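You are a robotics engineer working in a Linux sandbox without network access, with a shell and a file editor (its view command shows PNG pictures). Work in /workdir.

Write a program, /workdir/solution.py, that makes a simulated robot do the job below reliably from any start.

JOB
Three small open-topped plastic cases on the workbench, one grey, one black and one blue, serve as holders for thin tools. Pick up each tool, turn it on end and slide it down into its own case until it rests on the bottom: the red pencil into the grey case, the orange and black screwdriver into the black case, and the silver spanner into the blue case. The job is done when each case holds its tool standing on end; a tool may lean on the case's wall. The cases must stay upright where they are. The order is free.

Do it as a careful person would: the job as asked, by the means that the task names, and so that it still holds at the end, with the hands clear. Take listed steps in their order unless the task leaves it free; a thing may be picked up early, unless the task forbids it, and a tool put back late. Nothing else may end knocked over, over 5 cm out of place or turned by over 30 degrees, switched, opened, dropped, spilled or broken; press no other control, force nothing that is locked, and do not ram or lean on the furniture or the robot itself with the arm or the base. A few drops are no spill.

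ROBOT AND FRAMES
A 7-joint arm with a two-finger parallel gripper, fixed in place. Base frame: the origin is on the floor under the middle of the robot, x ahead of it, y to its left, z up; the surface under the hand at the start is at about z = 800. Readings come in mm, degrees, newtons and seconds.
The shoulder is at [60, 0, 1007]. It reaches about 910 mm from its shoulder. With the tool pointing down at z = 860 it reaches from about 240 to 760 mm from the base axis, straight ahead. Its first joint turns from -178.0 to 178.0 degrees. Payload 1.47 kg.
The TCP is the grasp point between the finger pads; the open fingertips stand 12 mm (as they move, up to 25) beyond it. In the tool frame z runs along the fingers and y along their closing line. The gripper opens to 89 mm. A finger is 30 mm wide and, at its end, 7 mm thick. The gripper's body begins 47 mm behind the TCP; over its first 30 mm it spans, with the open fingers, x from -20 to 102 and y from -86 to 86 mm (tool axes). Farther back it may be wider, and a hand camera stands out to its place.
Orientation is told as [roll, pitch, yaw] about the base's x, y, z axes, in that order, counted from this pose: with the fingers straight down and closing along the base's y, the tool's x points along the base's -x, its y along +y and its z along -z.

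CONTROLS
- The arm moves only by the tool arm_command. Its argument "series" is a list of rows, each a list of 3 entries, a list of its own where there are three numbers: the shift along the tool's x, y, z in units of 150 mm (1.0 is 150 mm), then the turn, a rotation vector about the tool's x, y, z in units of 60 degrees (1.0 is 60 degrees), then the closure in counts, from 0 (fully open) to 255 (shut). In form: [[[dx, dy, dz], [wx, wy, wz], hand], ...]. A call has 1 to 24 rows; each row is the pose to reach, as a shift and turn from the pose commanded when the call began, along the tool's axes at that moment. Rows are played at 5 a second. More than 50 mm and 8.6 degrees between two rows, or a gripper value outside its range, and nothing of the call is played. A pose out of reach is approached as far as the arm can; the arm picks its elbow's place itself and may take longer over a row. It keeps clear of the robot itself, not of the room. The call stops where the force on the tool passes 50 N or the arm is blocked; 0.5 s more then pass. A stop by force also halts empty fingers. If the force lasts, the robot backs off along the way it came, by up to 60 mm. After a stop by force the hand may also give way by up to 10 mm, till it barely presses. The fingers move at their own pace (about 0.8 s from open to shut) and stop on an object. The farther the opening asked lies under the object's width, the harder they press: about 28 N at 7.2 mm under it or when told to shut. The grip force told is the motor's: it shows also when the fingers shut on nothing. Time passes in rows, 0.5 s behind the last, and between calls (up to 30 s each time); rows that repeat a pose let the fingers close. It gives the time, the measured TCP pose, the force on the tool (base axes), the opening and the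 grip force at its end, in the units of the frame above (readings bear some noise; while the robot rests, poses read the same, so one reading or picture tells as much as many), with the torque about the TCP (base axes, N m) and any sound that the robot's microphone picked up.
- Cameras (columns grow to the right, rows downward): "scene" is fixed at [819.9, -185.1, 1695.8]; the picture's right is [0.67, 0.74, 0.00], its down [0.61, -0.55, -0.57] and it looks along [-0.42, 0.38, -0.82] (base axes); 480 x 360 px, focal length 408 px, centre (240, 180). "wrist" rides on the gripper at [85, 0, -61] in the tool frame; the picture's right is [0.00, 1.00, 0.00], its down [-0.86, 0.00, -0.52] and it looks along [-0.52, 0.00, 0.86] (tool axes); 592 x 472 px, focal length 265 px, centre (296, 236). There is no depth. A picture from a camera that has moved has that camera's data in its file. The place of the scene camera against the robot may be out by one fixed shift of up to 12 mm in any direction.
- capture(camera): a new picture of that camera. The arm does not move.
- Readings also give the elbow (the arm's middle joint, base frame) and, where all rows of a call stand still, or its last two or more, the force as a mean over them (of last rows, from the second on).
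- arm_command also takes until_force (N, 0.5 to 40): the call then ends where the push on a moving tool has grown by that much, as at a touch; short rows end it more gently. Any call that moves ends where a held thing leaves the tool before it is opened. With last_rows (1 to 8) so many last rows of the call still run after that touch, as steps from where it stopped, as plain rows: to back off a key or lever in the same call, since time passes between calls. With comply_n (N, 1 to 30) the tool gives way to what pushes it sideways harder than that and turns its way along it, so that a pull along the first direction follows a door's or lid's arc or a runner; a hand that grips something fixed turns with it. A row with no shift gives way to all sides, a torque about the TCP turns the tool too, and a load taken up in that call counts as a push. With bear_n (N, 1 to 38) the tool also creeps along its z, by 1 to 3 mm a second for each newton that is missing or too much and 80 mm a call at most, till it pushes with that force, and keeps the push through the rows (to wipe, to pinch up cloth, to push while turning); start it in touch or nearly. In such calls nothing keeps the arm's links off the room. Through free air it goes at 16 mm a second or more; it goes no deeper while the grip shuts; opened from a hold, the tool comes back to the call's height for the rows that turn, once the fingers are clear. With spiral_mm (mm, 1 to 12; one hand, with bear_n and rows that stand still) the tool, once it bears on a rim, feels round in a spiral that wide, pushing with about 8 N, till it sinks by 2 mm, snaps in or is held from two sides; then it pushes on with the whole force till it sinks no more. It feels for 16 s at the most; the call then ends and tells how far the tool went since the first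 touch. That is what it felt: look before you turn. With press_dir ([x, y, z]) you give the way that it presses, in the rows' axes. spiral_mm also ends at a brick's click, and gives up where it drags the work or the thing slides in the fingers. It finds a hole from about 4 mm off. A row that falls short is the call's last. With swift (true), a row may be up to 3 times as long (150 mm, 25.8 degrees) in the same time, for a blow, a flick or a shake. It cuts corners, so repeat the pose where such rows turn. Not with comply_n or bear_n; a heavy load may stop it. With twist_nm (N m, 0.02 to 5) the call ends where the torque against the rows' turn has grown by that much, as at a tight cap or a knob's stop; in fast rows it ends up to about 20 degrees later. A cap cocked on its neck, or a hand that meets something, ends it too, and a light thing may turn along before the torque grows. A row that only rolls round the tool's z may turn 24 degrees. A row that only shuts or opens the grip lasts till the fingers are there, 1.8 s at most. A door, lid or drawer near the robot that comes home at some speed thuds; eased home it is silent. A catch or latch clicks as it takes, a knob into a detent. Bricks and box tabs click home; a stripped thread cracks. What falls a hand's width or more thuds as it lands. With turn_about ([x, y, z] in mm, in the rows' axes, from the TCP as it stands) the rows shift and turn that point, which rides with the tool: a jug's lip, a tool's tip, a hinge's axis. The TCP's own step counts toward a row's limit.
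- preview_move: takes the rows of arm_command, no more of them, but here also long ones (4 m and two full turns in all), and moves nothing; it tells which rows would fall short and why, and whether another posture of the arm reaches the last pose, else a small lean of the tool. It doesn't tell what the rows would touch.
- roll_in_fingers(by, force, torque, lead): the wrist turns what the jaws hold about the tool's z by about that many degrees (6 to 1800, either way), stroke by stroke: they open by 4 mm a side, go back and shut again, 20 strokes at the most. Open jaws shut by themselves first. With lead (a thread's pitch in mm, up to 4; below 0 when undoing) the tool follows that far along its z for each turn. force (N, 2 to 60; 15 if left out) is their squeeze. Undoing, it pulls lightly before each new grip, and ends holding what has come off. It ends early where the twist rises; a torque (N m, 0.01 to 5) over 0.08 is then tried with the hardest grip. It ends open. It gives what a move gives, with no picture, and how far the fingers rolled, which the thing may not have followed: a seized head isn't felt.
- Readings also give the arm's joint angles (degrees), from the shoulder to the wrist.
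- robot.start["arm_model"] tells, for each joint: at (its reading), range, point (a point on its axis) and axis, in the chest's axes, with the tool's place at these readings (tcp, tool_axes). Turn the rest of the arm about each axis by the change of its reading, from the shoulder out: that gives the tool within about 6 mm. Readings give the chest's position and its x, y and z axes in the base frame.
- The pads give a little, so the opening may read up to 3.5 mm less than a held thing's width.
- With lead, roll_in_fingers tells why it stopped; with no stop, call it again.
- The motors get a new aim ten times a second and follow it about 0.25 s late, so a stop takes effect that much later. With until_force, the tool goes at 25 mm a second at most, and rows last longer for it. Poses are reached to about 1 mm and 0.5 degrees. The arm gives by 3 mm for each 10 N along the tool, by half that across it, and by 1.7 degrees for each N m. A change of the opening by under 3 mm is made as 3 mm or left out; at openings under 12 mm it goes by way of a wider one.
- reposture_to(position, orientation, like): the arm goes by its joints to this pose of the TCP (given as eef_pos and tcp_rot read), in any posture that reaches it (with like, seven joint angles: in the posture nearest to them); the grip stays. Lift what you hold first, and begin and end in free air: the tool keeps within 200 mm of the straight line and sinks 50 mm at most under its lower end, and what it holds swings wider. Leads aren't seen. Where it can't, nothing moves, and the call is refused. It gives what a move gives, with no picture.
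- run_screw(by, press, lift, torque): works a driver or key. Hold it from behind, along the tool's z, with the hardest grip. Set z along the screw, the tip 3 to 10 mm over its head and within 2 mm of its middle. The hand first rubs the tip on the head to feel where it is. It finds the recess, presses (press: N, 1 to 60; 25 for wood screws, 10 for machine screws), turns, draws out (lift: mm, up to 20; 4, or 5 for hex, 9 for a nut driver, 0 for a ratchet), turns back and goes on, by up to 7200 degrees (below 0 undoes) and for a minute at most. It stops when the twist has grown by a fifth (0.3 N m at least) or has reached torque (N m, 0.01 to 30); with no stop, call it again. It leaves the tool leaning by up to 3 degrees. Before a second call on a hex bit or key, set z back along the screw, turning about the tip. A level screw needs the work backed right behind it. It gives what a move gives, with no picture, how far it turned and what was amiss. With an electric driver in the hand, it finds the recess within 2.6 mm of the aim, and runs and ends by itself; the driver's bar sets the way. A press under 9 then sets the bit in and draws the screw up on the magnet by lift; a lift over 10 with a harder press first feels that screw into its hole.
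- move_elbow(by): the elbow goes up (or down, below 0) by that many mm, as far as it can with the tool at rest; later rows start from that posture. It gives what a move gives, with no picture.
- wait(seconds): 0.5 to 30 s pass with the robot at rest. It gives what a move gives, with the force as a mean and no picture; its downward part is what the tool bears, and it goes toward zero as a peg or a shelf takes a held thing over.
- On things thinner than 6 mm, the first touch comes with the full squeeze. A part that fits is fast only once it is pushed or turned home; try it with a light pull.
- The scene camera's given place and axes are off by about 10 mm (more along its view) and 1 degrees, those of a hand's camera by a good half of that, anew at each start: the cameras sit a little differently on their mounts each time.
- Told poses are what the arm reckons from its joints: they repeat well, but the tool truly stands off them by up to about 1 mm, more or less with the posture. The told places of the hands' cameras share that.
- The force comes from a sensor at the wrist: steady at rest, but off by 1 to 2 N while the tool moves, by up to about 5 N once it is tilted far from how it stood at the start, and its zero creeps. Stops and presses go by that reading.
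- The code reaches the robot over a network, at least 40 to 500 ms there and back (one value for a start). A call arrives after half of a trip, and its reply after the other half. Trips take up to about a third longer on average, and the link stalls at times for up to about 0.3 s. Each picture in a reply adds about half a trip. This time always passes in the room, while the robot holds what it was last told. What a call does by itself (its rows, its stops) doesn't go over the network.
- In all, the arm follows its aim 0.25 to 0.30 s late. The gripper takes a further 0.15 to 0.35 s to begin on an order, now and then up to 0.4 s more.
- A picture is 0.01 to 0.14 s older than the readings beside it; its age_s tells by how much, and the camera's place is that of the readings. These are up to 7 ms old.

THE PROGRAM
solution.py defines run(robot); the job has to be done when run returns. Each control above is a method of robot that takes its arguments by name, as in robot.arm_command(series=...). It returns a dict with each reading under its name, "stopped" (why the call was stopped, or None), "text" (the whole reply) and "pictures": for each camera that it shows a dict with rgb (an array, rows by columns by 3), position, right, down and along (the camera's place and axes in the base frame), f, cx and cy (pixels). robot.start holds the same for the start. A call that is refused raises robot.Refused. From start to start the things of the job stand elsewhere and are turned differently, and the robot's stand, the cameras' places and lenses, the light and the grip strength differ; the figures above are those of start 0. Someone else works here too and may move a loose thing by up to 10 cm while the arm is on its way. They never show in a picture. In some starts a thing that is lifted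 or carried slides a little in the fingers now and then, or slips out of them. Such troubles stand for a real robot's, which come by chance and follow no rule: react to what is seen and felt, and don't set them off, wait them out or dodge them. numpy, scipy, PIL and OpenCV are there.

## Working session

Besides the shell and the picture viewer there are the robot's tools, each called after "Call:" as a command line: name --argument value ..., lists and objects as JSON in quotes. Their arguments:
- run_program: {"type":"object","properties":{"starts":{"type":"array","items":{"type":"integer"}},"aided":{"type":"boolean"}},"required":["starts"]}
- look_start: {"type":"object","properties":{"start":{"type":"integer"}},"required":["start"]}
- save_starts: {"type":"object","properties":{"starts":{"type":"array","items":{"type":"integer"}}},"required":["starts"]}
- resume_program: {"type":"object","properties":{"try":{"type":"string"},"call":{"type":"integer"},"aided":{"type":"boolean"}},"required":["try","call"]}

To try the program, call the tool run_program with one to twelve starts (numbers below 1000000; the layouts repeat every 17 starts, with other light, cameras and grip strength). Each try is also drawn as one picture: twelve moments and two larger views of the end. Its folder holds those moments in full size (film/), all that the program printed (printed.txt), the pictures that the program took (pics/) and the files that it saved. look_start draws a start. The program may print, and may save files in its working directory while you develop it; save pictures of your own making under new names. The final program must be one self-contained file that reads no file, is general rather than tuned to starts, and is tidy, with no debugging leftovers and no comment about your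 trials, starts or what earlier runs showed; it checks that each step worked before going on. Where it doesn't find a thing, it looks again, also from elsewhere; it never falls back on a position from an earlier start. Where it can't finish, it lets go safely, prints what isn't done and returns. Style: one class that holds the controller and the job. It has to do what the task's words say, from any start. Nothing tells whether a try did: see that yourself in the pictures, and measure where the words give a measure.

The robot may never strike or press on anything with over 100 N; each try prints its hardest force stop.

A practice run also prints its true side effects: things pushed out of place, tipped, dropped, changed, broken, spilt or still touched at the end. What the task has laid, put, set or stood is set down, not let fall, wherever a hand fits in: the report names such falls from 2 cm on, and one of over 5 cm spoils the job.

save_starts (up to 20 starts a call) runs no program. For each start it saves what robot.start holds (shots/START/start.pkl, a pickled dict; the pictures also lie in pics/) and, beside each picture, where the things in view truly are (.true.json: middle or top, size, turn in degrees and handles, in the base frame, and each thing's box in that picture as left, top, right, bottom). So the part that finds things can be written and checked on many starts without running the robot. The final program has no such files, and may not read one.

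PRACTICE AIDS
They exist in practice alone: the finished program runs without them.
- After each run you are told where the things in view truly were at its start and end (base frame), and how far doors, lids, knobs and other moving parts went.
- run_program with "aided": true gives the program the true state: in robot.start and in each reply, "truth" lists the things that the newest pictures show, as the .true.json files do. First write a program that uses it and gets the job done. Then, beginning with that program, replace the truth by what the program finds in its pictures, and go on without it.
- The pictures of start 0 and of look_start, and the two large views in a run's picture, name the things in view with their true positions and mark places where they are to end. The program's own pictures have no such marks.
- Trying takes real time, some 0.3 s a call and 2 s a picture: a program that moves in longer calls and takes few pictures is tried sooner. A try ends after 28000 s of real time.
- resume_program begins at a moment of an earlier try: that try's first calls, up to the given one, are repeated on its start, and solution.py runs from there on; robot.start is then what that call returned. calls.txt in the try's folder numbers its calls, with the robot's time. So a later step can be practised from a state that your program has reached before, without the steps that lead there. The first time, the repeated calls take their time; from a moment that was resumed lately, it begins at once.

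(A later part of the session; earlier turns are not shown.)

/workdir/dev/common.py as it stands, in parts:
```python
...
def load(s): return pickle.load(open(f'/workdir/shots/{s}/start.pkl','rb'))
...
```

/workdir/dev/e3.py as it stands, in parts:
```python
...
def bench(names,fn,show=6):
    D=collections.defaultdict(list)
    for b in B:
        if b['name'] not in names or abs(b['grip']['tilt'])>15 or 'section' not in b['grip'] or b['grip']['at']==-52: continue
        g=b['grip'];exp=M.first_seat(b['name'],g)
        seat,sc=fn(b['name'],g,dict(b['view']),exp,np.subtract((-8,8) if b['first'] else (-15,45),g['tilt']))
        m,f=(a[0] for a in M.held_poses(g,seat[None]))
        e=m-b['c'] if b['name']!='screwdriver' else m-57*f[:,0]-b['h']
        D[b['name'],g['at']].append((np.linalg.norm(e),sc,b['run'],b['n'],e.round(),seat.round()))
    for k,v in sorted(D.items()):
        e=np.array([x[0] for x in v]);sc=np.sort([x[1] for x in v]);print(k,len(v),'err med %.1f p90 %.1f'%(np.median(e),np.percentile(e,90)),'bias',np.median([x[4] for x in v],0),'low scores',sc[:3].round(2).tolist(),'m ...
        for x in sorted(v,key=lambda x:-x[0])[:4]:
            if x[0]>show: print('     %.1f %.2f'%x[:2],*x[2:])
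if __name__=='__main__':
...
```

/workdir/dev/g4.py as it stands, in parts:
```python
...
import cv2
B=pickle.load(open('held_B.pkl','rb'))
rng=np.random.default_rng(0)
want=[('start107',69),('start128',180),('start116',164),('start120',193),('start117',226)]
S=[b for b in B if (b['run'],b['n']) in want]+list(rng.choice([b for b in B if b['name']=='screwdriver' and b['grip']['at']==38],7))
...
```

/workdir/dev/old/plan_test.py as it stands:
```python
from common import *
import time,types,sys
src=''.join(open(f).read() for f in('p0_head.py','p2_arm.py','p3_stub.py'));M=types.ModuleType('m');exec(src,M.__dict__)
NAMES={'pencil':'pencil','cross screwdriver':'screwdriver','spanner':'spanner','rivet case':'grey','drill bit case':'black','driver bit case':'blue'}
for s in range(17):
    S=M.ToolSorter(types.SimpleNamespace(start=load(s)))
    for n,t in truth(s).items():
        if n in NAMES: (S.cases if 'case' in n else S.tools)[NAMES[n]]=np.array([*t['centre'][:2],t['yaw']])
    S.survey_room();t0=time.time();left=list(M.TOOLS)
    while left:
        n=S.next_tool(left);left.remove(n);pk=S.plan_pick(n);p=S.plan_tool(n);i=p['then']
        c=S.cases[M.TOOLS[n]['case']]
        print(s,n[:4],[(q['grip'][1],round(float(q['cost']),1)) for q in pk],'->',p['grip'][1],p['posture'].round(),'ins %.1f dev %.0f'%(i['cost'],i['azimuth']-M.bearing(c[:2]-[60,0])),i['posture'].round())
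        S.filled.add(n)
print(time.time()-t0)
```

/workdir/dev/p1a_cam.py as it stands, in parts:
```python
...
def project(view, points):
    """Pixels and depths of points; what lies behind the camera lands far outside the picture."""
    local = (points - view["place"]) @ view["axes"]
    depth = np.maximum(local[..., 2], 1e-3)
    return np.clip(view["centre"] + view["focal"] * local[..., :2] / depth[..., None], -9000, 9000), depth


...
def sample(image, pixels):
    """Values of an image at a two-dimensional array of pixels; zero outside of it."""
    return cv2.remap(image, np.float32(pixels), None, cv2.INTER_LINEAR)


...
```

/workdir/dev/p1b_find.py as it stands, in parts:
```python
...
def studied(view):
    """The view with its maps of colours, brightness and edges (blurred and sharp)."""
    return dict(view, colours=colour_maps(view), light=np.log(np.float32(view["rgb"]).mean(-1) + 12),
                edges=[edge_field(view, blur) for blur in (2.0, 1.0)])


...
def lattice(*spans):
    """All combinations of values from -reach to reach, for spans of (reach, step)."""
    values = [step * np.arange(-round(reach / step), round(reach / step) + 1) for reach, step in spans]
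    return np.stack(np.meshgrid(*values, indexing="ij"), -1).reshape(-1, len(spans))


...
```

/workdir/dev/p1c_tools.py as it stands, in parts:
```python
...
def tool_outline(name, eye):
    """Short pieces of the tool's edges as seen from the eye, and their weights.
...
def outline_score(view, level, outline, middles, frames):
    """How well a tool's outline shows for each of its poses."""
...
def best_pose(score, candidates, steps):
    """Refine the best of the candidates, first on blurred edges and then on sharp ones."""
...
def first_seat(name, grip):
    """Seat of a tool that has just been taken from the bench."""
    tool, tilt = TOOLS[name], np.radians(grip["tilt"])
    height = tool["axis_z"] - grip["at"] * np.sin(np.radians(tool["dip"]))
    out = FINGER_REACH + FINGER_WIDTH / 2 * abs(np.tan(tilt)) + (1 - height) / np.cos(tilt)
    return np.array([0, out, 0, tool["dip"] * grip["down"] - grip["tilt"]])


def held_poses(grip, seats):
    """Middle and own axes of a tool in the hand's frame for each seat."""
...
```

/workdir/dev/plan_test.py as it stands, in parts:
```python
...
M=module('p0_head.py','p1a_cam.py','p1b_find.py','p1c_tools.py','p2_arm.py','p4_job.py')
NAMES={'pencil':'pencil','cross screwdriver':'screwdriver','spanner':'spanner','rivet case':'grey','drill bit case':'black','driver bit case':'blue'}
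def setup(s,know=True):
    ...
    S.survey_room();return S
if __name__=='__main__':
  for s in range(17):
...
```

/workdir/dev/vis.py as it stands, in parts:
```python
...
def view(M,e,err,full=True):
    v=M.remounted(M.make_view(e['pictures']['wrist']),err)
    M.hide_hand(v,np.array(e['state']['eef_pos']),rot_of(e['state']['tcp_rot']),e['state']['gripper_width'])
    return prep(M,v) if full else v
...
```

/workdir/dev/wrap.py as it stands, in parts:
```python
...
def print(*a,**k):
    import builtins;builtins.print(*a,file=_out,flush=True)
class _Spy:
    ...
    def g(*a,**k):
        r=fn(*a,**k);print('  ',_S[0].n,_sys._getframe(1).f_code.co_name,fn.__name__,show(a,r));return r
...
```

View /workdir/view/g4.png

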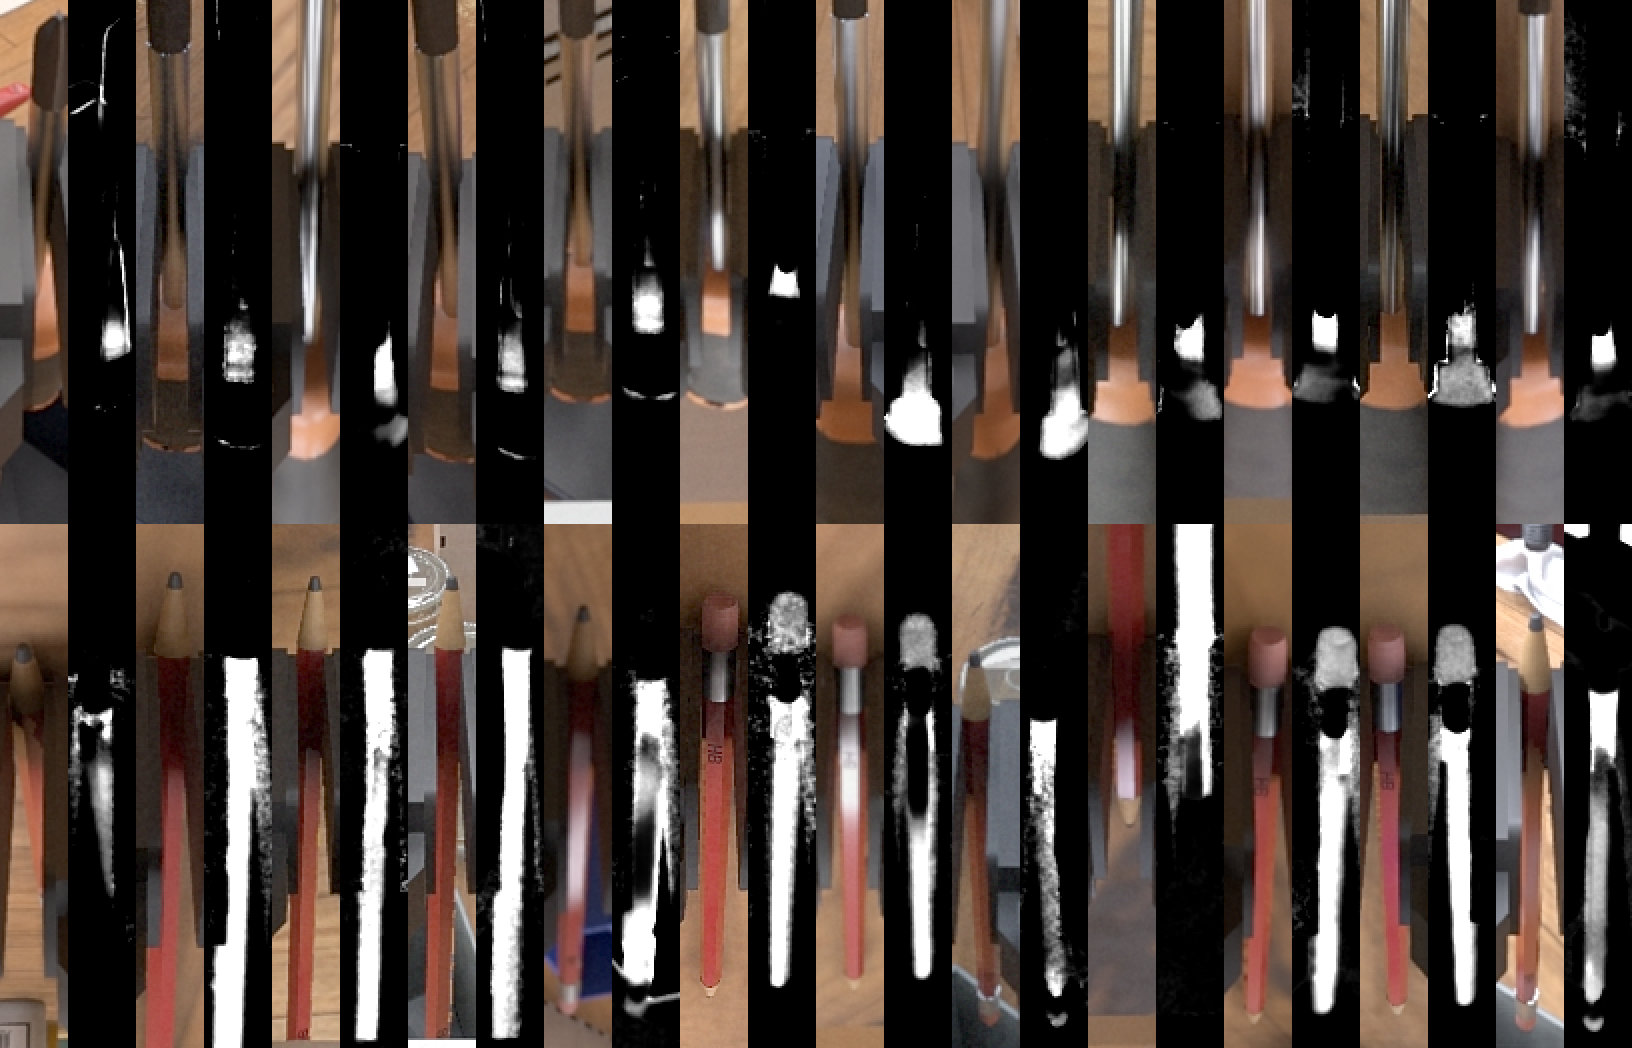

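```bash
cd /workdir/dev; cat > e5.py <<'E'
from plan_test import *
import collections,multiprocessing as mp,cv2
cv2.setNumThreads(1)
B=pickle.load(open('held_B.pkl','rb'))
PAINT=dict(pencil=('red',[(-58,0,3,.25),(0,70,3,.25),(-125,-90,0,-.5),(88,125,0,-.5)]),
           screwdriver=('neutral',[(-21,-5,12,-1),(-70,-29,15,1)]),spanner=('neutral',[]))
def paint(name,view,middles,frames):
    colour,bands=PAINT[name]
    if not bands: return 0
    marks=np.array([(a,0,up) for s,e,up,w in bands for a in np.linspace(s,e,4)]);W=np.repeat([b[3]/4 for b in bands],4)
    return M.sample(view['colours'][colour],M.project(view,middles[:,None]+marks@frames.transpose(0,2,1))[0])@W
def trace(name,grip,view,scene,expected,droops,pw=.5,sw=.5,lim=.03,pr=(0.002,0.025,0.005,0.002),spw=0):
    middle, frame = (a[0] for a in M.held_poses(grip, expected[None]))
    outline = M.tool_outline(name, (view["place"] - middle) @ frame)
    if scene is not None and sw: so=M.tool_outline(name, (scene["place"] - middle) @ frame)
    def score(seats, level):
        change = np.abs(seats - expected)
        change[:, 1] = np.maximum(change[:, 1] - 0.3 * change[:, 3], 0)
        poses = M.held_poses(grip, seats)
        s=M.outline_score(view, level, outline, *poses) + pw*paint(name,view,*poses) - change @ pr
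        s=s-lim*np.maximum(seats[:,1]-25-15*np.abs(np.tan(np.radians(seats[:,3]))),0)
        if scene is not None and sw: s=s+sw*M.outline_score(scene,level,so,*poses)+spw*paint(name,scene,*poses)
        return s
    seats = M.lattice((26, 2), (9, 3), (1, 1), (np.ptp(droops) / 2, 1.2)) + [*expected[:2], 0, np.mean(droops)]
    return M.best_pose(score, seats, (0.8, 1, 0.5, 0.7))
def usable(b): return abs(b['grip']['tilt'])<=15 and 'section' in b['grip'] and b['grip']['at']!=-52 and (b['run'],b['n'])!=('start131',107)
def one(a):
    i,variants=a;b=B[i];g=b['grip'];exp=M.first_seat(b['name'],g);v=M.studied(dict(b['view'],open=np.ones_like(b['view']['open'])));sc=b['scene'] and M.studied(b['scene']);out=[]
    for kw in variants:
        seat,s=trace(b['name'],g,v,sc,exp,np.subtract((-8,8) if b['first'] else (-15,45),g['tilt']),**kw)
        m,f=(a[0] for a in M.held_poses(g,seat[None]))
        e=m-b['c'] if b['name']!='screwdriver' else m-57*f[:,0]-b['h']
        out.append((np.hypot(e[1],e[2]),s,b['run'],b['n'],e.round(),seat.round()))
    return out
def bench(idx,variants,show=5):
    with mp.Pool(2) as P: R=P.map(one,[(i,variants) for i in idx],4)
    for k,kw in enumerate(variants):
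        print(kw)
        for name in M.TOOLS:
            v=[r[k] for i,r in zip(idx,R) if B[i]['name']==name]
            if not v: continue
            e=np.array([x[0] for x in v]);sc=np.sort([x[1] for x in v]);print('  ',name,len(v),'err med %.1f p90 %.1f'%(np.median(e),np.percentile(e,90)),'low',sc[:3].round(2).tolist(),'med %.2f'%np.median(sc))
            for x in sorted(v,key=lambda x:-x[0])[:5]:
                if x[0]>show: print('        %.1f %.2f'%x[:2],*x[2:])
if __name__=='__main__':
    idx=[i for i,b in enumerate(B) if usable(b) and b['name']!='spanner' and (b['grip']['tilt'] or i%3==0 or b['run'] in('start107','start116','start117','start128'))]
    print(len(idx));bench(idx,[dict(pw=.3,sw=0),dict(pw=.6,sw=0),dict(pw=1,sw=0)])
E
export OMP_NUM_THREADS=1; time python e5.py
```

```text
121
{'pw': 0.3, 'sw': 0}
   pencil 49 err med 1.5 p90 5.1 low [0.37, 0.47, 0.53] med 0.83
        13.9 0.37 start120 105 [ -3.  -3. -14.] [-1. 24. -1.  5.]
        8.4 0.54 start129 52 [ 4. -0.  8.] [ 6. 23. -1. -5.]
        6.7 0.53 start129 72 [ 2. -1.  7.] [ 4. 24. -1. -7.]
        5.8 0.63 start133 110 [-2.  3.  5.] [ -0.  27.   1. -11.]
        5.6 0.55 start133 117 [-1.  2.  5.] [  2.  27.   1. -11.]
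   screwdriver 72 err med 1.3 p90 7.3 low [0.44, 0.47, 0.47] med 0.64
        23.5 0.94 start128 180 [ -5.   0. -23.] [-2. 14.  0.  3.]
        22.9 0.50 start107 69 [  9.  -0. -23.] [ 0. 14.  0.  7.]
        20.6 0.70 start116 164 [ -3.   0. -21.] [-3. 11.  0.  5.]
        18.6 0.67 start120 193 [ -3.   1. -19.] [-2. 13.  1.  5.]
        18.3 0.73 start120 195 [ -3.   1. -18.] [-2. 13.  1.  5.]
{'pw': 0.6, 'sw': 0}
   pencil 49 err med 1.6 p90 6.0 low [0.39, 0.62, 0.67] med 0.92
        13.9 0.39 start120 105 [ -3.  -3. -14.] [-1. 24. -1.  5.]
        8.4 0.69 start129 52 [ 4. -0.  8.] [ 6. 23. -1. -5.]
        8.1 0.75 start129 74 [ 4. -1.  8.] [ 5. 25. -1. -7.]
        6.8 0.67 start129 81 [-2.  2.  6.] [-0. 27.  2. -7.]
        6.7 0.68 start129 72 [ 2. -1.  7.] [ 4. 24. -1. -7.]
   screwdriver 72 err med 4.3 p90 20.1 low [0.48, 0.52, 0.55] med 0.88
        46.7 0.48 start117 270 [ 9.  1. 47.] [ 5. 15.  1. 26.]
        42.7 0.57 start107 118 [14.  1. 43.] [-2. 10.  1. 28.]
        28.8 0.56 start107 45 [10.  1. 29.] [-0. 14.  1. 26.]
        28.5 0.56 start107 47 [12.  1. 28.] [ 1. 13.  1. 26.]
        23.4 1.23 start128 180 [ -6.   0. -23.] [-2. 14.  0.  3.]
{'pw': 1, 'sw': 0}
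   pencil 49 err med 1.8 p90 6.6 low [0.42, 0.78, 0.82] med 1.04
        13.9 0.42 start120 105 [ -3.  -3. -14.] [-1. 24. -1.  5.]
        9.1 0.91 start133 110 [-2.  3.  9.] [-0. 27.  1. -8.]
        8.1 0.95 start129 74 [ 4. -1.  8.] [ 5. 25. -1. -7.]
        7.8 0.89 start129 52 [ 3. -1.  8.] [ 5. 23. -1. -6.]
        6.7 0.88 start129 72 [ 2. -1.  7.] [ 4. 24. -1. -7.]
   screwdriver 72 err med 6.0 p90 20.8 low [0.59, 0.64, 0.66] med 1.24
        49.4 0.79 start117 270 [32.  1. 49.] [26. 19.  1. 33.]
        43.1 0.83 start129 117 [30. -0. 43.] [20. 18.  0. 30.]
        42.1 0.88 start107 118 [15.  1. 42.] [-1.  9.  1. 28.]
        40.7 0.80 start107 35 [24.  1. 41.] [15. 16.  1. 27.]
        28.4 0.86 start107 47 [12.  1. 28.] [ 1. 13.  1. 26.]
real	1m37.029s
user	2m55.140s
sys	0m15.668s
```

```bash
cd /workdir/dev; cat > e6.py <<'E'
from e5 import *
X=[]
for b in B:
    if b['name']!='screwdriver' or not usable(b): continue
    g=b['grip'];d=np.degrees(np.arctan2((b['h']-b['c'])[2],-(b['h']-b['c'])[0]))
    # seat from truth of the handle point, with out as first seated
    exp=M.first_seat('screwdriver',g);v=b['view']
    seats=M.lattice((20,1),(0,1),(1,1),(25,.5))+exp
    m,f=M.held_poses(g,seats);k=np.argmin(np.linalg.norm(m-57*f[:,:,0]-b['h'],axis=1));m,f=m[k],f[k]
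    pts=m+np.array([(-8,0,12),(-14,0,12),(-19,0,12),(-34,0,14),(-48,0,16),(-62,0,16)])@f.T
    c=M.sample(cv2.GaussianBlur(np.float32(v['rgb']),(0,0),1),M.project(v,pts[None])[0])[0]
    X.append(c[:,0]-c[:,2])
print(np.percentile(X,[0,2,10,50,90,98,100],axis=0).round())
E
python e6.py
```

```text
[[ 24.  23.  14. -12. -28. -23.]
 [ 45.  40.  20.  -8. -10.  -3.]
 [ 63.  62.  37.  -1.  -1.   0.]
 [ 88.  92.  83.   6.   5.   0.]
 [126. 131. 122.  18.  19.  23.]
 [146. 151. 144.  22.  24.  38.]
 [159. 153. 156.  35.  34.  71.]]
```

```bash
cd /workdir; ls dev; wc -l dev/p*.py; cat dev/build.sh; cat dev/p0_head.py dev/p1a_cam.py
```

```text
__pycache__
a1.py
a2.py
a3.py
a4.py
a5.py
b1.py
b2.py
b3.py
b4.py
b5.py
b6.py
b7.py
b8.py
b9.py
bench_T.pkl
build.sh
c1.py
c2.py
cal.pkl
calls.py
cand0.pkl
cand1.pkl
chg.pkl
common.py
d1.py
d2.py
d3.py
d4.py
d5.py
d6.py
d7.py
d8.py
d9.py
e1.py
e2.py
e3.py
e4.py
e5.py
e6.py
ed.py
explib.py
f1.py
f2.py
f3.py
f4.py
f5.py
f6.py
g1.py
g2.py
g3.py
g4.py
h0.py
h1.py
h2.py
h3.py
h4.py
h5.py
held_B.pkl
m_shift.py
old
p0_head.py
p1a_cam.py
p1b_find.py
p1c_tools.py
p2_arm.py
p3_stub.py
p4_aided.py
p4_job.py
plan_test.py
replay.py
summ1.py
summ2.py
tile.py
views.pkl
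vis.py
wrap.py
x.py
  167 dev/p0_head.py
  107 dev/p1a_cam.py
  145 dev/p1b_find.py
  224 dev/p1c_tools.py
  430 dev/p2_arm.py
    6 dev/p3_stub.py
   86 dev/p4_aided.py
  321 dev/p4_job.py
   24 dev/plan_test.py
 1510 total
cd /workdir/dev; cat p0_head.py p1a_cam.py p1b_find.py p1c_tools.py p2_arm.py p4_job.py ${1:-wrap.py} > ../solution.py
"""Stand the pencil, the screwdriver and the spanner on end in their cases.

Each tool is taken from above near one end, the hand is turned level so that the tool hangs
upright, and the tool is lowered into its case until it touches the bottom. Things are found
with the wrist camera, which is first calibrated on the grain of the bench.
Units are mm, degrees and newtons; places are in the robot's base frame.
"""
import contextlib
import functools
import itertools
import warnings

import cv2
import numpy as np
from scipy import ndimage, optimize, spatial
from scipy.spatial.transform import Rotation

UP = np.array([0.0, 0.0, 1.0])
HAND_DOWN = np.diag([-1.0, 1.0, -1.0])
BENCH = 800.0
FULL_OPENING = 88.8
FINGER_REACH = 25.0
FINGER_WIDTH = 30.0

# Outer size of each case: across, along, height.
CASES = {"grey": (44, 75, 131), "black": (71, 75, 106), "blue": (47, 75, 111)}
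CASE_WALL = 3.0
CASE_FLOOR = 4.0

# Places along a tool are counted from its middle towards its head (point or open jaw).
# On the bench its axis is axis_z high at the middle and dips towards the head.
# A grip has: its place, the end that goes down (+1 is the head), the width between the fingers,
# the section of what goes into the case (half the flat part, corner radius) and a cost.
# Holds (place, width) serve only to shift a tool that lies too awkwardly for its grips.
# Outline is the least score at which its edges count as seen on the bench.
# Patterns are bands of colour seen from above: from, to, half widths at both ends, strength.
TOOLS = {
    "pencil": dict(
        case="grey", length=173, width=8, height=8, axis_z=4, dip=0, balance=0, outline=0.35,
        holds=[(-70, 7.5), (-35, 7.5), (0, 7.5), (35, 7.5), (68, 7.5)],
        grips=[dict(at=62, down=-1, width=7.5, section=(0, 4), cost=0),
               dict(at=-62, down=1, width=7.5, section=(0, 4), cost=0)],
        pattern=dict(red=[(-86, -76, 3.5, 3.5, 0.4), (-62, 73, 3.8, 3.8, 1)],
                     shiny=[(-76, -62, 3, 3, 0.8)])),
    "screwdriver": dict(
        case="black", length=204, width=34, height=31, axis_z=13.5, dip=2, balance=-40, outline=0.5,
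        holds=[(-78, 33), (-52, 33), (22, 6), (48, 6), (74, 6)],
        grips=[dict(at=38, down=-1, width=6, section=(0, 18), cost=0)],
        pattern=dict(orange=[(-104, -88, 10, 16, 0.7), (-25, 0, 12, 13, 0.7)],
                     neutral=[(-88, -48, 16, 16, 1), (-48, -25, 16, 12, 1), (0, 101, 3, 3, 0.9)])),
    "spanner": dict(
        case="blue", length=174, width=30, height=9, axis_z=4, dip=0, balance=10, outline=0.45,
        holds=[(-76, 21), (-46, 13), (-20, 13.3), (10, 15), (40, 18), (73, 29)],
        grips=[dict(at=40, down=-1, width=18, section=(8, 4.5), cost=1.5),
               dict(at=-46, down=1, width=13, section=(12, 3.5), cost=0)],
        pattern=dict(neutral=[(-88, -82, 4, 10, 1), (-82, -72, 10.5, 10.5, 1), (-72, -66, 10, 6.5, 1),
                              (-66, 20, 5.5, 6, 1), (20, 60, 6, 7.5, 1), (60, 70, 7.5, 14.5, 1),
                              (70, 84, 14.5, 12, 1), (-83, -71, 6, 6, 0.3), (69, 87, 6.5, 6.5, 0.1)],
                     orange=[], red=[])),
}

# Spheres (x, y, z, radius) in the tool frame that cover the gripper, its camera and the wrist.
HAND_SPHERES = np.array(
    [(0, y, -55, 23) for y in (-30, 0, 30)] + [(0, y, -92, 32) for y in (-25, 25)]
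    + [(0, 0, -128, 44), (0, 0, -170, 47), (0, 0, -215, 49), (0, 0, -260, 51)]
    + [(-38, 0, -100, 30), (86, 0, -66, 24), (55, 0, -100, 15)], float)
MAST = np.array([-90.0, 170.0])

HOVER = 70.0
LIFT = 110.0
ABOVE_RIM = 40.0
LEAN = 5.0
RETREAT = 70.0
ATTEMPTS = 4
ROUNDS = 2
BLOCKED = 1000.0

# Least scores at which a thing counts as seen.
HINT = 0.45
CASE_SEEN = 0.55
PATTERN_SEEN = 0.62
SEAT_SEEN = 0.3
LENGTH_SEEN = 3.0

# Stations of the hand for looking over the bench: angle from the scene camera's aim, distance
# from the shoulder, height, turn of the camera's side from outward, and tilt of the fingers.
SWEEPS = ([(0, 400, 340, 110, 0), (-32, 460, 350, 0, 28), (0, 500, 310, 0, 33), (32, 460, 350, 0, 28)],
          [(55, 450, 300, -30, 25), (16, 520, 300, 0, 22), (-16, 520, 300, 0, 22), (-55, 450, 300, 30, 25)])

MAP_ORIGIN = np.array([-500.0, -1100.0])
MAP_CELL = 5.0
MAP_SHAPE = (440, 340)


# ---------------------------------------------------------------- geometry

def heading(angle):
    """Level unit vector(s) at this angle from the x axis."""
    a = np.radians(angle)
    return np.stack([np.cos(a), np.sin(a), np.zeros_like(a)], -1)


def bearing(vector):
    return np.degrees(np.arctan2(vector[1], vector[0]))


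def wrap(angle, period=360.0):
    return (angle + period / 2) % period - period / 2


def turn(vector):
    """Rotation matrix of a rotation vector in degrees."""
    return Rotation.from_rotvec(vector, degrees=True).as_matrix()


def hand_frame(azimuth, tilt):
    """Tool axes with the camera's side towards azimuth and the fingers raised that way by tilt."""
    c, s = np.cos(np.radians(tilt)), np.sin(np.radians(tilt))
    x, z = heading(azimuth) * c + UP * s, heading(azimuth) * s - UP * c
    return np.column_stack([x, np.cross(z, x), z])


def footprint(place, size):
    """Corners of a rectangle of this size at place = (x, y, yaw)."""
    u, v = heading(place[2])[:2] * size[0] / 2, heading(place[2] + 90)[:2] * size[1] / 2
    return np.asarray(place[:2]) + np.array([u + v, v - u, -u - v, u - v])


def box_distance(points, place, size, top):
    """Distance of points from an upright box whose top is at this height."""
    offset = points[..., :2] - np.asarray(place[:2])
    gaps = np.stack([np.abs(offset @ heading(place[2])[:2]) - size[0] / 2,
                     np.abs(offset @ heading(place[2] + 90)[:2]) - size[1] / 2,
                     points[..., 2] - top], -1)
    return np.linalg.norm(np.maximum(gaps, 0), axis=-1) + np.minimum(gaps.max(-1), 0)


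def outline_distance(points, corners):
    """Level distance of points from a convex outline; below zero inside of it."""
    sides = np.roll(corners, -1, 0) - corners
    offsets = points[..., None, :2] - corners
    return ((sides[:, 1] * offsets[..., 0] - sides[:, 0] * offsets[..., 1]) / np.linalg.norm(sides, axis=1)).max(-1)


def tool_axis(name, places):
    """Points along the axis of a tool that lies at each place."""
    along = np.linspace(-0.5, 0.5, 11)[:, None] * TOOLS[name]["length"]
    return (places * [1, 1, 0] + UP * BENCH)[..., None, :] + along * heading(places[..., 2:])


def finger_tip(opening):
    """How far the fingertips stand beyond the TCP at this opening."""
    return FINGER_REACH - 55 + np.sqrt(55 ** 2 - (opening / 2 - 9) ** 2)


def finger_spheres(opening):
    """Spheres in the tool frame that cover the fingers and their links at this opening."""
    half, tip = opening / 2, finger_tip(opening)
    one_side = [(x, half + y, tip - back, r) for x in (-9, 9)
                for y, back, r in ((4, 7, 7), (6, 22, 9), (12, 40, 12))]
    one_side += [(0, half + 22, tip - 56, 17), (0, 42 + 0.6 * half, -45, 18)]
    return np.array([(x, side * y, z, r) for x, y, z, r in one_side for side in (-1, 1)])


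def shortfall(value, wanted):
    """Cost of a value that lies under the wanted one: 0 at or above it, 1 at zero."""
    return (np.maximum(wanted - value, 0) / wanted) ** 2


# ---------------------------------------------------------------- pictures
# A view is a dict with rgb, the camera's place and axes (columns: right, down, along), its
# focal length and centre, and a mask of the pixels that the hand does not cover.

def make_view(picture):
    return dict(rgb=np.asarray(picture["rgb"]), place=np.array(picture["position"], float),
                axes=np.column_stack([picture["right"], picture["down"], picture["along"]]),
                focal=picture["f"], centre=np.array([picture["cx"], picture["cy"]]) - 0.5,
                open=np.ones(np.shape(picture["rgb"])[:2], np.uint8))


def remounted(view, error):
    """The view with its camera shifted and turned on its mount by error (own axes)."""
    return dict(view, place=view["place"] + view["axes"] @ error[:3], axes=view["axes"] @ turn(error[3:]))


def project(view, points):
    """Pixels and depths of points; what lies behind the camera lands far outside the picture."""
    local = (points - view["place"]) @ view["axes"]
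    depth = np.maximum(local[..., 2], 1e-3)
    return np.clip(view["centre"] + view["focal"] * local[..., :2] / depth[..., None], -9000, 9000), depth


def back_project(view, pixels, height):
    """Points at this height that show at the pixels."""
    rays = (np.asarray(pixels) - view["centre"]) / view["focal"]
    rays = np.concatenate([rays, np.ones_like(rays[..., :1])], -1) @ view["axes"].T
    return view["place"] + rays * (height - view["place"][2]) / np.minimum(rays[..., 2:], -1e-3)


def sample(image, pixels):
    """Values of an image at a two-dimensional array of pixels; zero outside of it."""
    return cv2.remap(image, np.float32(pixels), None, cv2.INTER_LINEAR)


def grid(origin, cell, shape, height):
    x, y = np.meshgrid(origin[0] + cell * np.arange(shape[1]), origin[1] + cell * np.arange(shape[0]))
    return np.stack([x, y, np.full(x.shape, height)], -1)


def top_view(view, points, reach=950):
    """The picture laid out on a level grid of points, and where that shows something."""
    pixels, _ = project(view, points)
    seen = sample(view["open"] * 255, pixels) == 255
    return sample(view["rgb"], pixels), seen & (np.linalg.norm(points - view["place"], axis=-1) < reach)


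def grain_features(view):
    """Distinct spots of the bench: their pixels, their places and their descriptors."""
    cell = max(view["place"][2] - BENCH, 250) / view["focal"]
    origin = back_project(view, view["centre"], BENCH)[:2] - 320 * cell
    image, seen = top_view(view, grid(origin, cell, (640, 640), BENCH), reach=2.2 * cell * view["focal"])
    grey = np.log(cv2.cvtColor(image, cv2.COLOR_RGB2GRAY) + np.float32(10))
    grey = np.uint8(np.clip(128 + 500 * (grey - cv2.GaussianBlur(grey, (0, 0), 10)), 0, 255))
    keys, descriptors = cv2.SIFT_create(2500, contrastThreshold=0.01).detectAndCompute(
        grey, cv2.erode(np.uint8(seen), np.ones((13, 13), np.uint8)))
    places = np.array([[*(origin + cell * (np.array(k.pt) - 0.25)), BENCH] for k in keys]).reshape(-1, 3)
    return project(view, places)[0], places, descriptors


def match_features(first, second, gate):
    """Pixels of the spots that two views share, among those that lie within gate of each other."""
    if min(len(first[1]), len(second[1])) < 2:
        return np.zeros((0, 2)), np.zeros((0, 2))
    near = np.uint8(spatial.distance.cdist(first[1], second[1]) < gate)
    pairs = [(m[0].queryIdx, m[0].trainIdx) for m in cv2.BFMatcher().knnMatch(first[2], second[2], 2, mask=near)
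             if len(m) == 2 and m[0].distance < 0.75 * m[1].distance]
    pairs = np.array(pairs, int).reshape(-1, 2)
    return first[0][pairs[:, 0]], second[0][pairs[:, 1]]


def calibrate(views):
    """Mounting error of the camera that makes the views agree, and how many spots then do."""
    features = [grain_features(view) for view in views]
    matches = [(i, j, *match_features(features[i], features[j], 70))
               for i, j in itertools.combinations(range(len(views)), 2)]

    def mismatch(guess):
        moved = [remounted(view, guess) for view in views]
        return np.vstack([project(moved[j], back_project(moved[i], a, BENCH))[0] - b
                          for i, j, a, b in matches])

    def residuals(guess):
        return np.concatenate([mismatch(guess).ravel(), guess / [8, 8, 8, 1, 1, 1]])

    guess = np.zeros(6)
    for scale in (8, 2, 0.6):
        guess = optimize.least_squares(residuals, guess, loss="cauchy", f_scale=scale).x
    return guess, int((np.linalg.norm(mismatch(guess), axis=1) < 1.5).sum())


def hide_hand(view):
    """Mark the pixels that the gripper covers in a view of the wrist camera."""
    position, frame, opening = view["hand"]
    view["open"] = np.ones_like(view["open"])
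    half = opening / 2
    tip = finger_tip(opening) + 1
    blocks = [((-17, 17), (side * (half - 1), side * (half + 9)), (tip - 45, tip)) for side in (-1, 1)]
    blocks += [((-17, 17), (side * (half + 3), side * (half + 16)), (tip - 50, tip - 12)) for side in (-1, 1)]
    blocks += [((-17, 17), (side * (half + 3), side * (half + 32)), (-55, tip - 38)) for side in (-1, 1)]
    blocks += [((-17, 17), (side * (half + 10), side * (half + 52)), (-55, -36)) for side in (-1, 1)]
    blocks.append(((-20, 20), (-56, 56), (-55, -45)))
    for block in blocks:
        pixels, _ = project(view, position + np.array(list(itertools.product(*block))) @ frame.T)
        cv2.fillConvexPoly(view["open"], cv2.convexHull(np.int32(np.round(pixels))), 0)
```

```bash
cd /workdir; cat dev/p1b_find.py
```

```text
def ramp(value, low, high):
    return np.clip((value - low) / (high - low), 0, 1)


def colour_maps(view):
    """How much each pixel looks like each colour, judged against the wood of the bench."""
    logs = np.log(cv2.GaussianBlur(np.float32(view["rgb"]), (0, 0), 0.6) + 8)
    red, yellow, light = logs[..., 0] - logs[..., 1], logs[..., 1] - logs[..., 2], logs.mean(-1)
    wood = (np.abs(red - 0.37) < 0.15) & (np.abs(yellow - 0.42) < 0.25) & (view["open"] > 0)
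    wood_red, wood_yellow = (float(np.median(np.append(c[wood], 0.37))) for c in (red, yellow))
    weight = np.float32(wood) + 1e-3
    light -= cv2.blur(light * weight, (121, 121)) / cv2.blur(weight, (121, 121))
    coolness = wood_red + wood_yellow - red - yellow
    blue = ramp(coolness, 1.15, 1.5)
    neutral = ramp(coolness, 0.14, 0.46) * (1 - blue)
    dark = ramp(light, -0.5, -1.1)
    return dict(blue=blue, neutral=neutral, black=neutral * dark, grey=neutral * (1 - dark),
                shiny=neutral * ramp(light, -0.3, 0.2),
                red=ramp(red - wood_red - yellow + wood_yellow, 0.1, 0.6) * ramp(red, 0.1, 0.3),
                orange=ramp(red - wood_red, 0.08, 0.3) * ramp(yellow - wood_yellow, -0.15, 0))


def edge_field(view, blur):
    """Strength and direction of the edges in a picture, as vectors at twice the gradient's angle."""
    logs = np.log(np.float32(view["rgb"]) + 15)
    logs = cv2.GaussianBlur(2.5 * logs - 1.5 * logs.mean(-1, keepdims=True), (0, 0), blur)
    down, right = np.gradient(logs * np.float32(blur), axis=(0, 1))
    energy = cv2.GaussianBlur((right ** 2 + down ** 2).sum(-1), (0, 0), 1.5 * blur) + 0.08 ** 2
    field = np.dstack([(right ** 2 - down ** 2).sum(-1), 2 * (right * down).sum(-1)])
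    return field * (view["open"] / energy)[..., None].astype(np.float32)


def studied(view):
    """The view with its maps of colours, brightness and edges (blurred and sharp)."""
    return dict(view, colours=colour_maps(view), light=np.log(np.float32(view["rgb"]).mean(-1) + 12),
                edges=[edge_field(view, blur) for blur in (2.0, 1.0)])


def edge_match(field, pixels, steps):
    """How well edges run through the pixels along the steps."""
    value, (x, y) = sample(field, pixels), np.moveaxis(steps, -1, 0)
    return (value[..., 0] * (y * y - x * x) - value[..., 1] * 2 * x * y) / (x * x + y * y + 1e-9)


def lattice(*spans):
    """All combinations of values from -reach to reach, for spans of (reach, step)."""
    values = [step * np.arange(-round(reach / step), round(reach / step) + 1) for reach, step in spans]
    return np.stack(np.meshgrid(*values, indexing="ij"), -1).reshape(-1, len(spans))


def best_first(fits):
    """Pairs of a place and its score, ordered by the score."""
    return sorted(fits, key=lambda fit: -fit[1])


def climb(score, guess, steps, rounds=6):
    """The best place near the guess by a search in ever smaller steps, and its score."""
    moves = lattice(*[(step, step) for step in steps])
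    for _ in range(rounds):
        scores = score(guess + moves)
        move = moves[np.argmax(scores)]
        guess, moves = guess + move, moves * (0.8 if move.any() else 0.5)
    return guess, scores.max()


# ---------------------------------------------------------------- finding the cases

def case_spots(name, views, centre, radius, count):
    """Spots at which the views show an upright patch of the case's colour, best first."""
    height, cell = CASES[name][2], 8
    spots = grid(np.subtract(centre, radius), cell, (int(2 * radius / cell) + 1,) * 2, BENCH)
    inside = [(a, b, height) for a in (-14, 14) for b in (-14, 14)] + [(0, 0, height * 0.7), (0, 0, height * 0.4)]
    outside = [(a, b, height) for a, b in ((0, -58), (0, 58), (41, -41), (41, 41), (58, 0))] + [(-58, 0, 0)]
    total, seen = 0, 1
    for view in views:
        away = heading(bearing(np.moveaxis(spots - view["place"], -1, 0)))
        across = np.cross(UP, away)
        values = [sample(view["colours"][name], project(view, spots + a * away + b * across + c * UP)[0])
                  for a, b, c in inside + outside]
        visible = sample(view["open"], project(view, spots + UP * height)[0])
        total = total + visible * (np.mean(values[:len(inside)], 0) - np.mean(values[len(inside):], 0))
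        seen = seen + visible
    score = total / seen
    peaks = score * (score == ndimage.maximum_filter(score, 7))
    order = np.argsort(-peaks, axis=None)[:count]
    return spots.reshape(-1, 3)[order[peaks.ravel()[order] > 0.4 * peaks.max()], :2]


def rim_points(name, places, inset):
    """Points along the four sides of a case's rim, this far in from its outside, for each place."""
    a, b, height = np.multiply(CASES[name], [0.5, 0.5, 1]) - [inset, inset, 0]
    run, flat = np.linspace(-0.8, 0.8, 5), np.ones(5)
    x, y = a * np.r_[flat, -run, -flat, run], b * np.r_[run, flat, -run, -flat]
    middles = np.column_stack([places[:, :2], np.full(len(places), BENCH + height)])[:, None]
    return middles + x[:, None] * heading(places[:, 2:]) + y[:, None] * heading(places[:, 2:] + 90)


def case_score(name, views, places):
    """How well a light rim round an inside of the case's colour shows at each place."""
    rings = np.concatenate([rim_points(name, places, inset) for inset in (1.5, 7, -4)], 1)
    total, seen = 0, 0.3
    for view in views:
        rim, inside, outside = np.split(project(view, rings)[0], 3, 1)
        steps = np.gradient(rim.reshape(-1, 4, 5, 2), axis=2).reshape(rim.shape)
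        light, colour = view["light"], view["colours"][name]
        ridge = np.tanh(4 * (sample(light, rim) - sample(light, inside)))
        contrast = sample(colour, inside) - 0.5 * sample(colour, outside)
        edges = edge_match(view["edges"][0], rim, steps)
        visible = sample(view["open"], inside) * sample(view["open"], outside)
        total = total + ((0.4 * ridge + 0.5 * contrast + 0.2 * edges) * visible).mean(1)
        seen = seen + visible.mean()
    return total / seen


def fit_case(name, views, spot):
    """Best place of a case near a spot, and its score."""
    places = [*spot, 0] + lattice((24, 4), (24, 4), (90, 7.5))
    scores = case_score(name, views, places)
    return best_first(climb(lambda p: case_score(name, views, p), places[i], (2, 2, 4), 7)
                      for i in np.argsort(-scores)[:5])[0]


def find_case(name, views, centre, radius):
    """Likely places of a case within the radius of a centre, with scores, best first."""
    return best_first(fit_case(name, views, spot) for spot in (centre, *case_spots(name, views, centre, radius, 4)))


def change_in_case(name, views, places):
    """Area (square mm) in which the opening of a case differs between two views from the same side."""
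    def opening(view, place, margin):
        half = np.array(CASES[name][:2]) // 2 + margin
        yaw = places[0][2] + wrap(place[2] - places[0][2], 90)
        points = grid(-half, 1, 2 * half[::-1] + 1, BENCH + CASES[name][2]) @ turn(yaw * UP).T
        logs = cv2.GaussianBlur(np.log(np.float32(view["rgb"]) + 30), (0, 0), 0.8)
        return sample(logs, project(view, points + place * [1, 1, 0])[0])

    old, new = map(opening, views, places, (2, 10))
    column, row = cv2.minMaxLoc(cv2.matchTemplate(new, old, cv2.TM_CCOEFF_NORMED))[3]
    new = new[row:row + old.shape[0], column:column + old.shape[1]]
    new = new - np.median(new - old, (0, 1))
    nearby = np.ones((5, 5), np.uint8)
    change = np.maximum(new - cv2.dilate(old, nearby), cv2.erode(old, nearby) - new).max(-1)
    return int((change[5:-5, 5:-5] > 0.12).sum())
```

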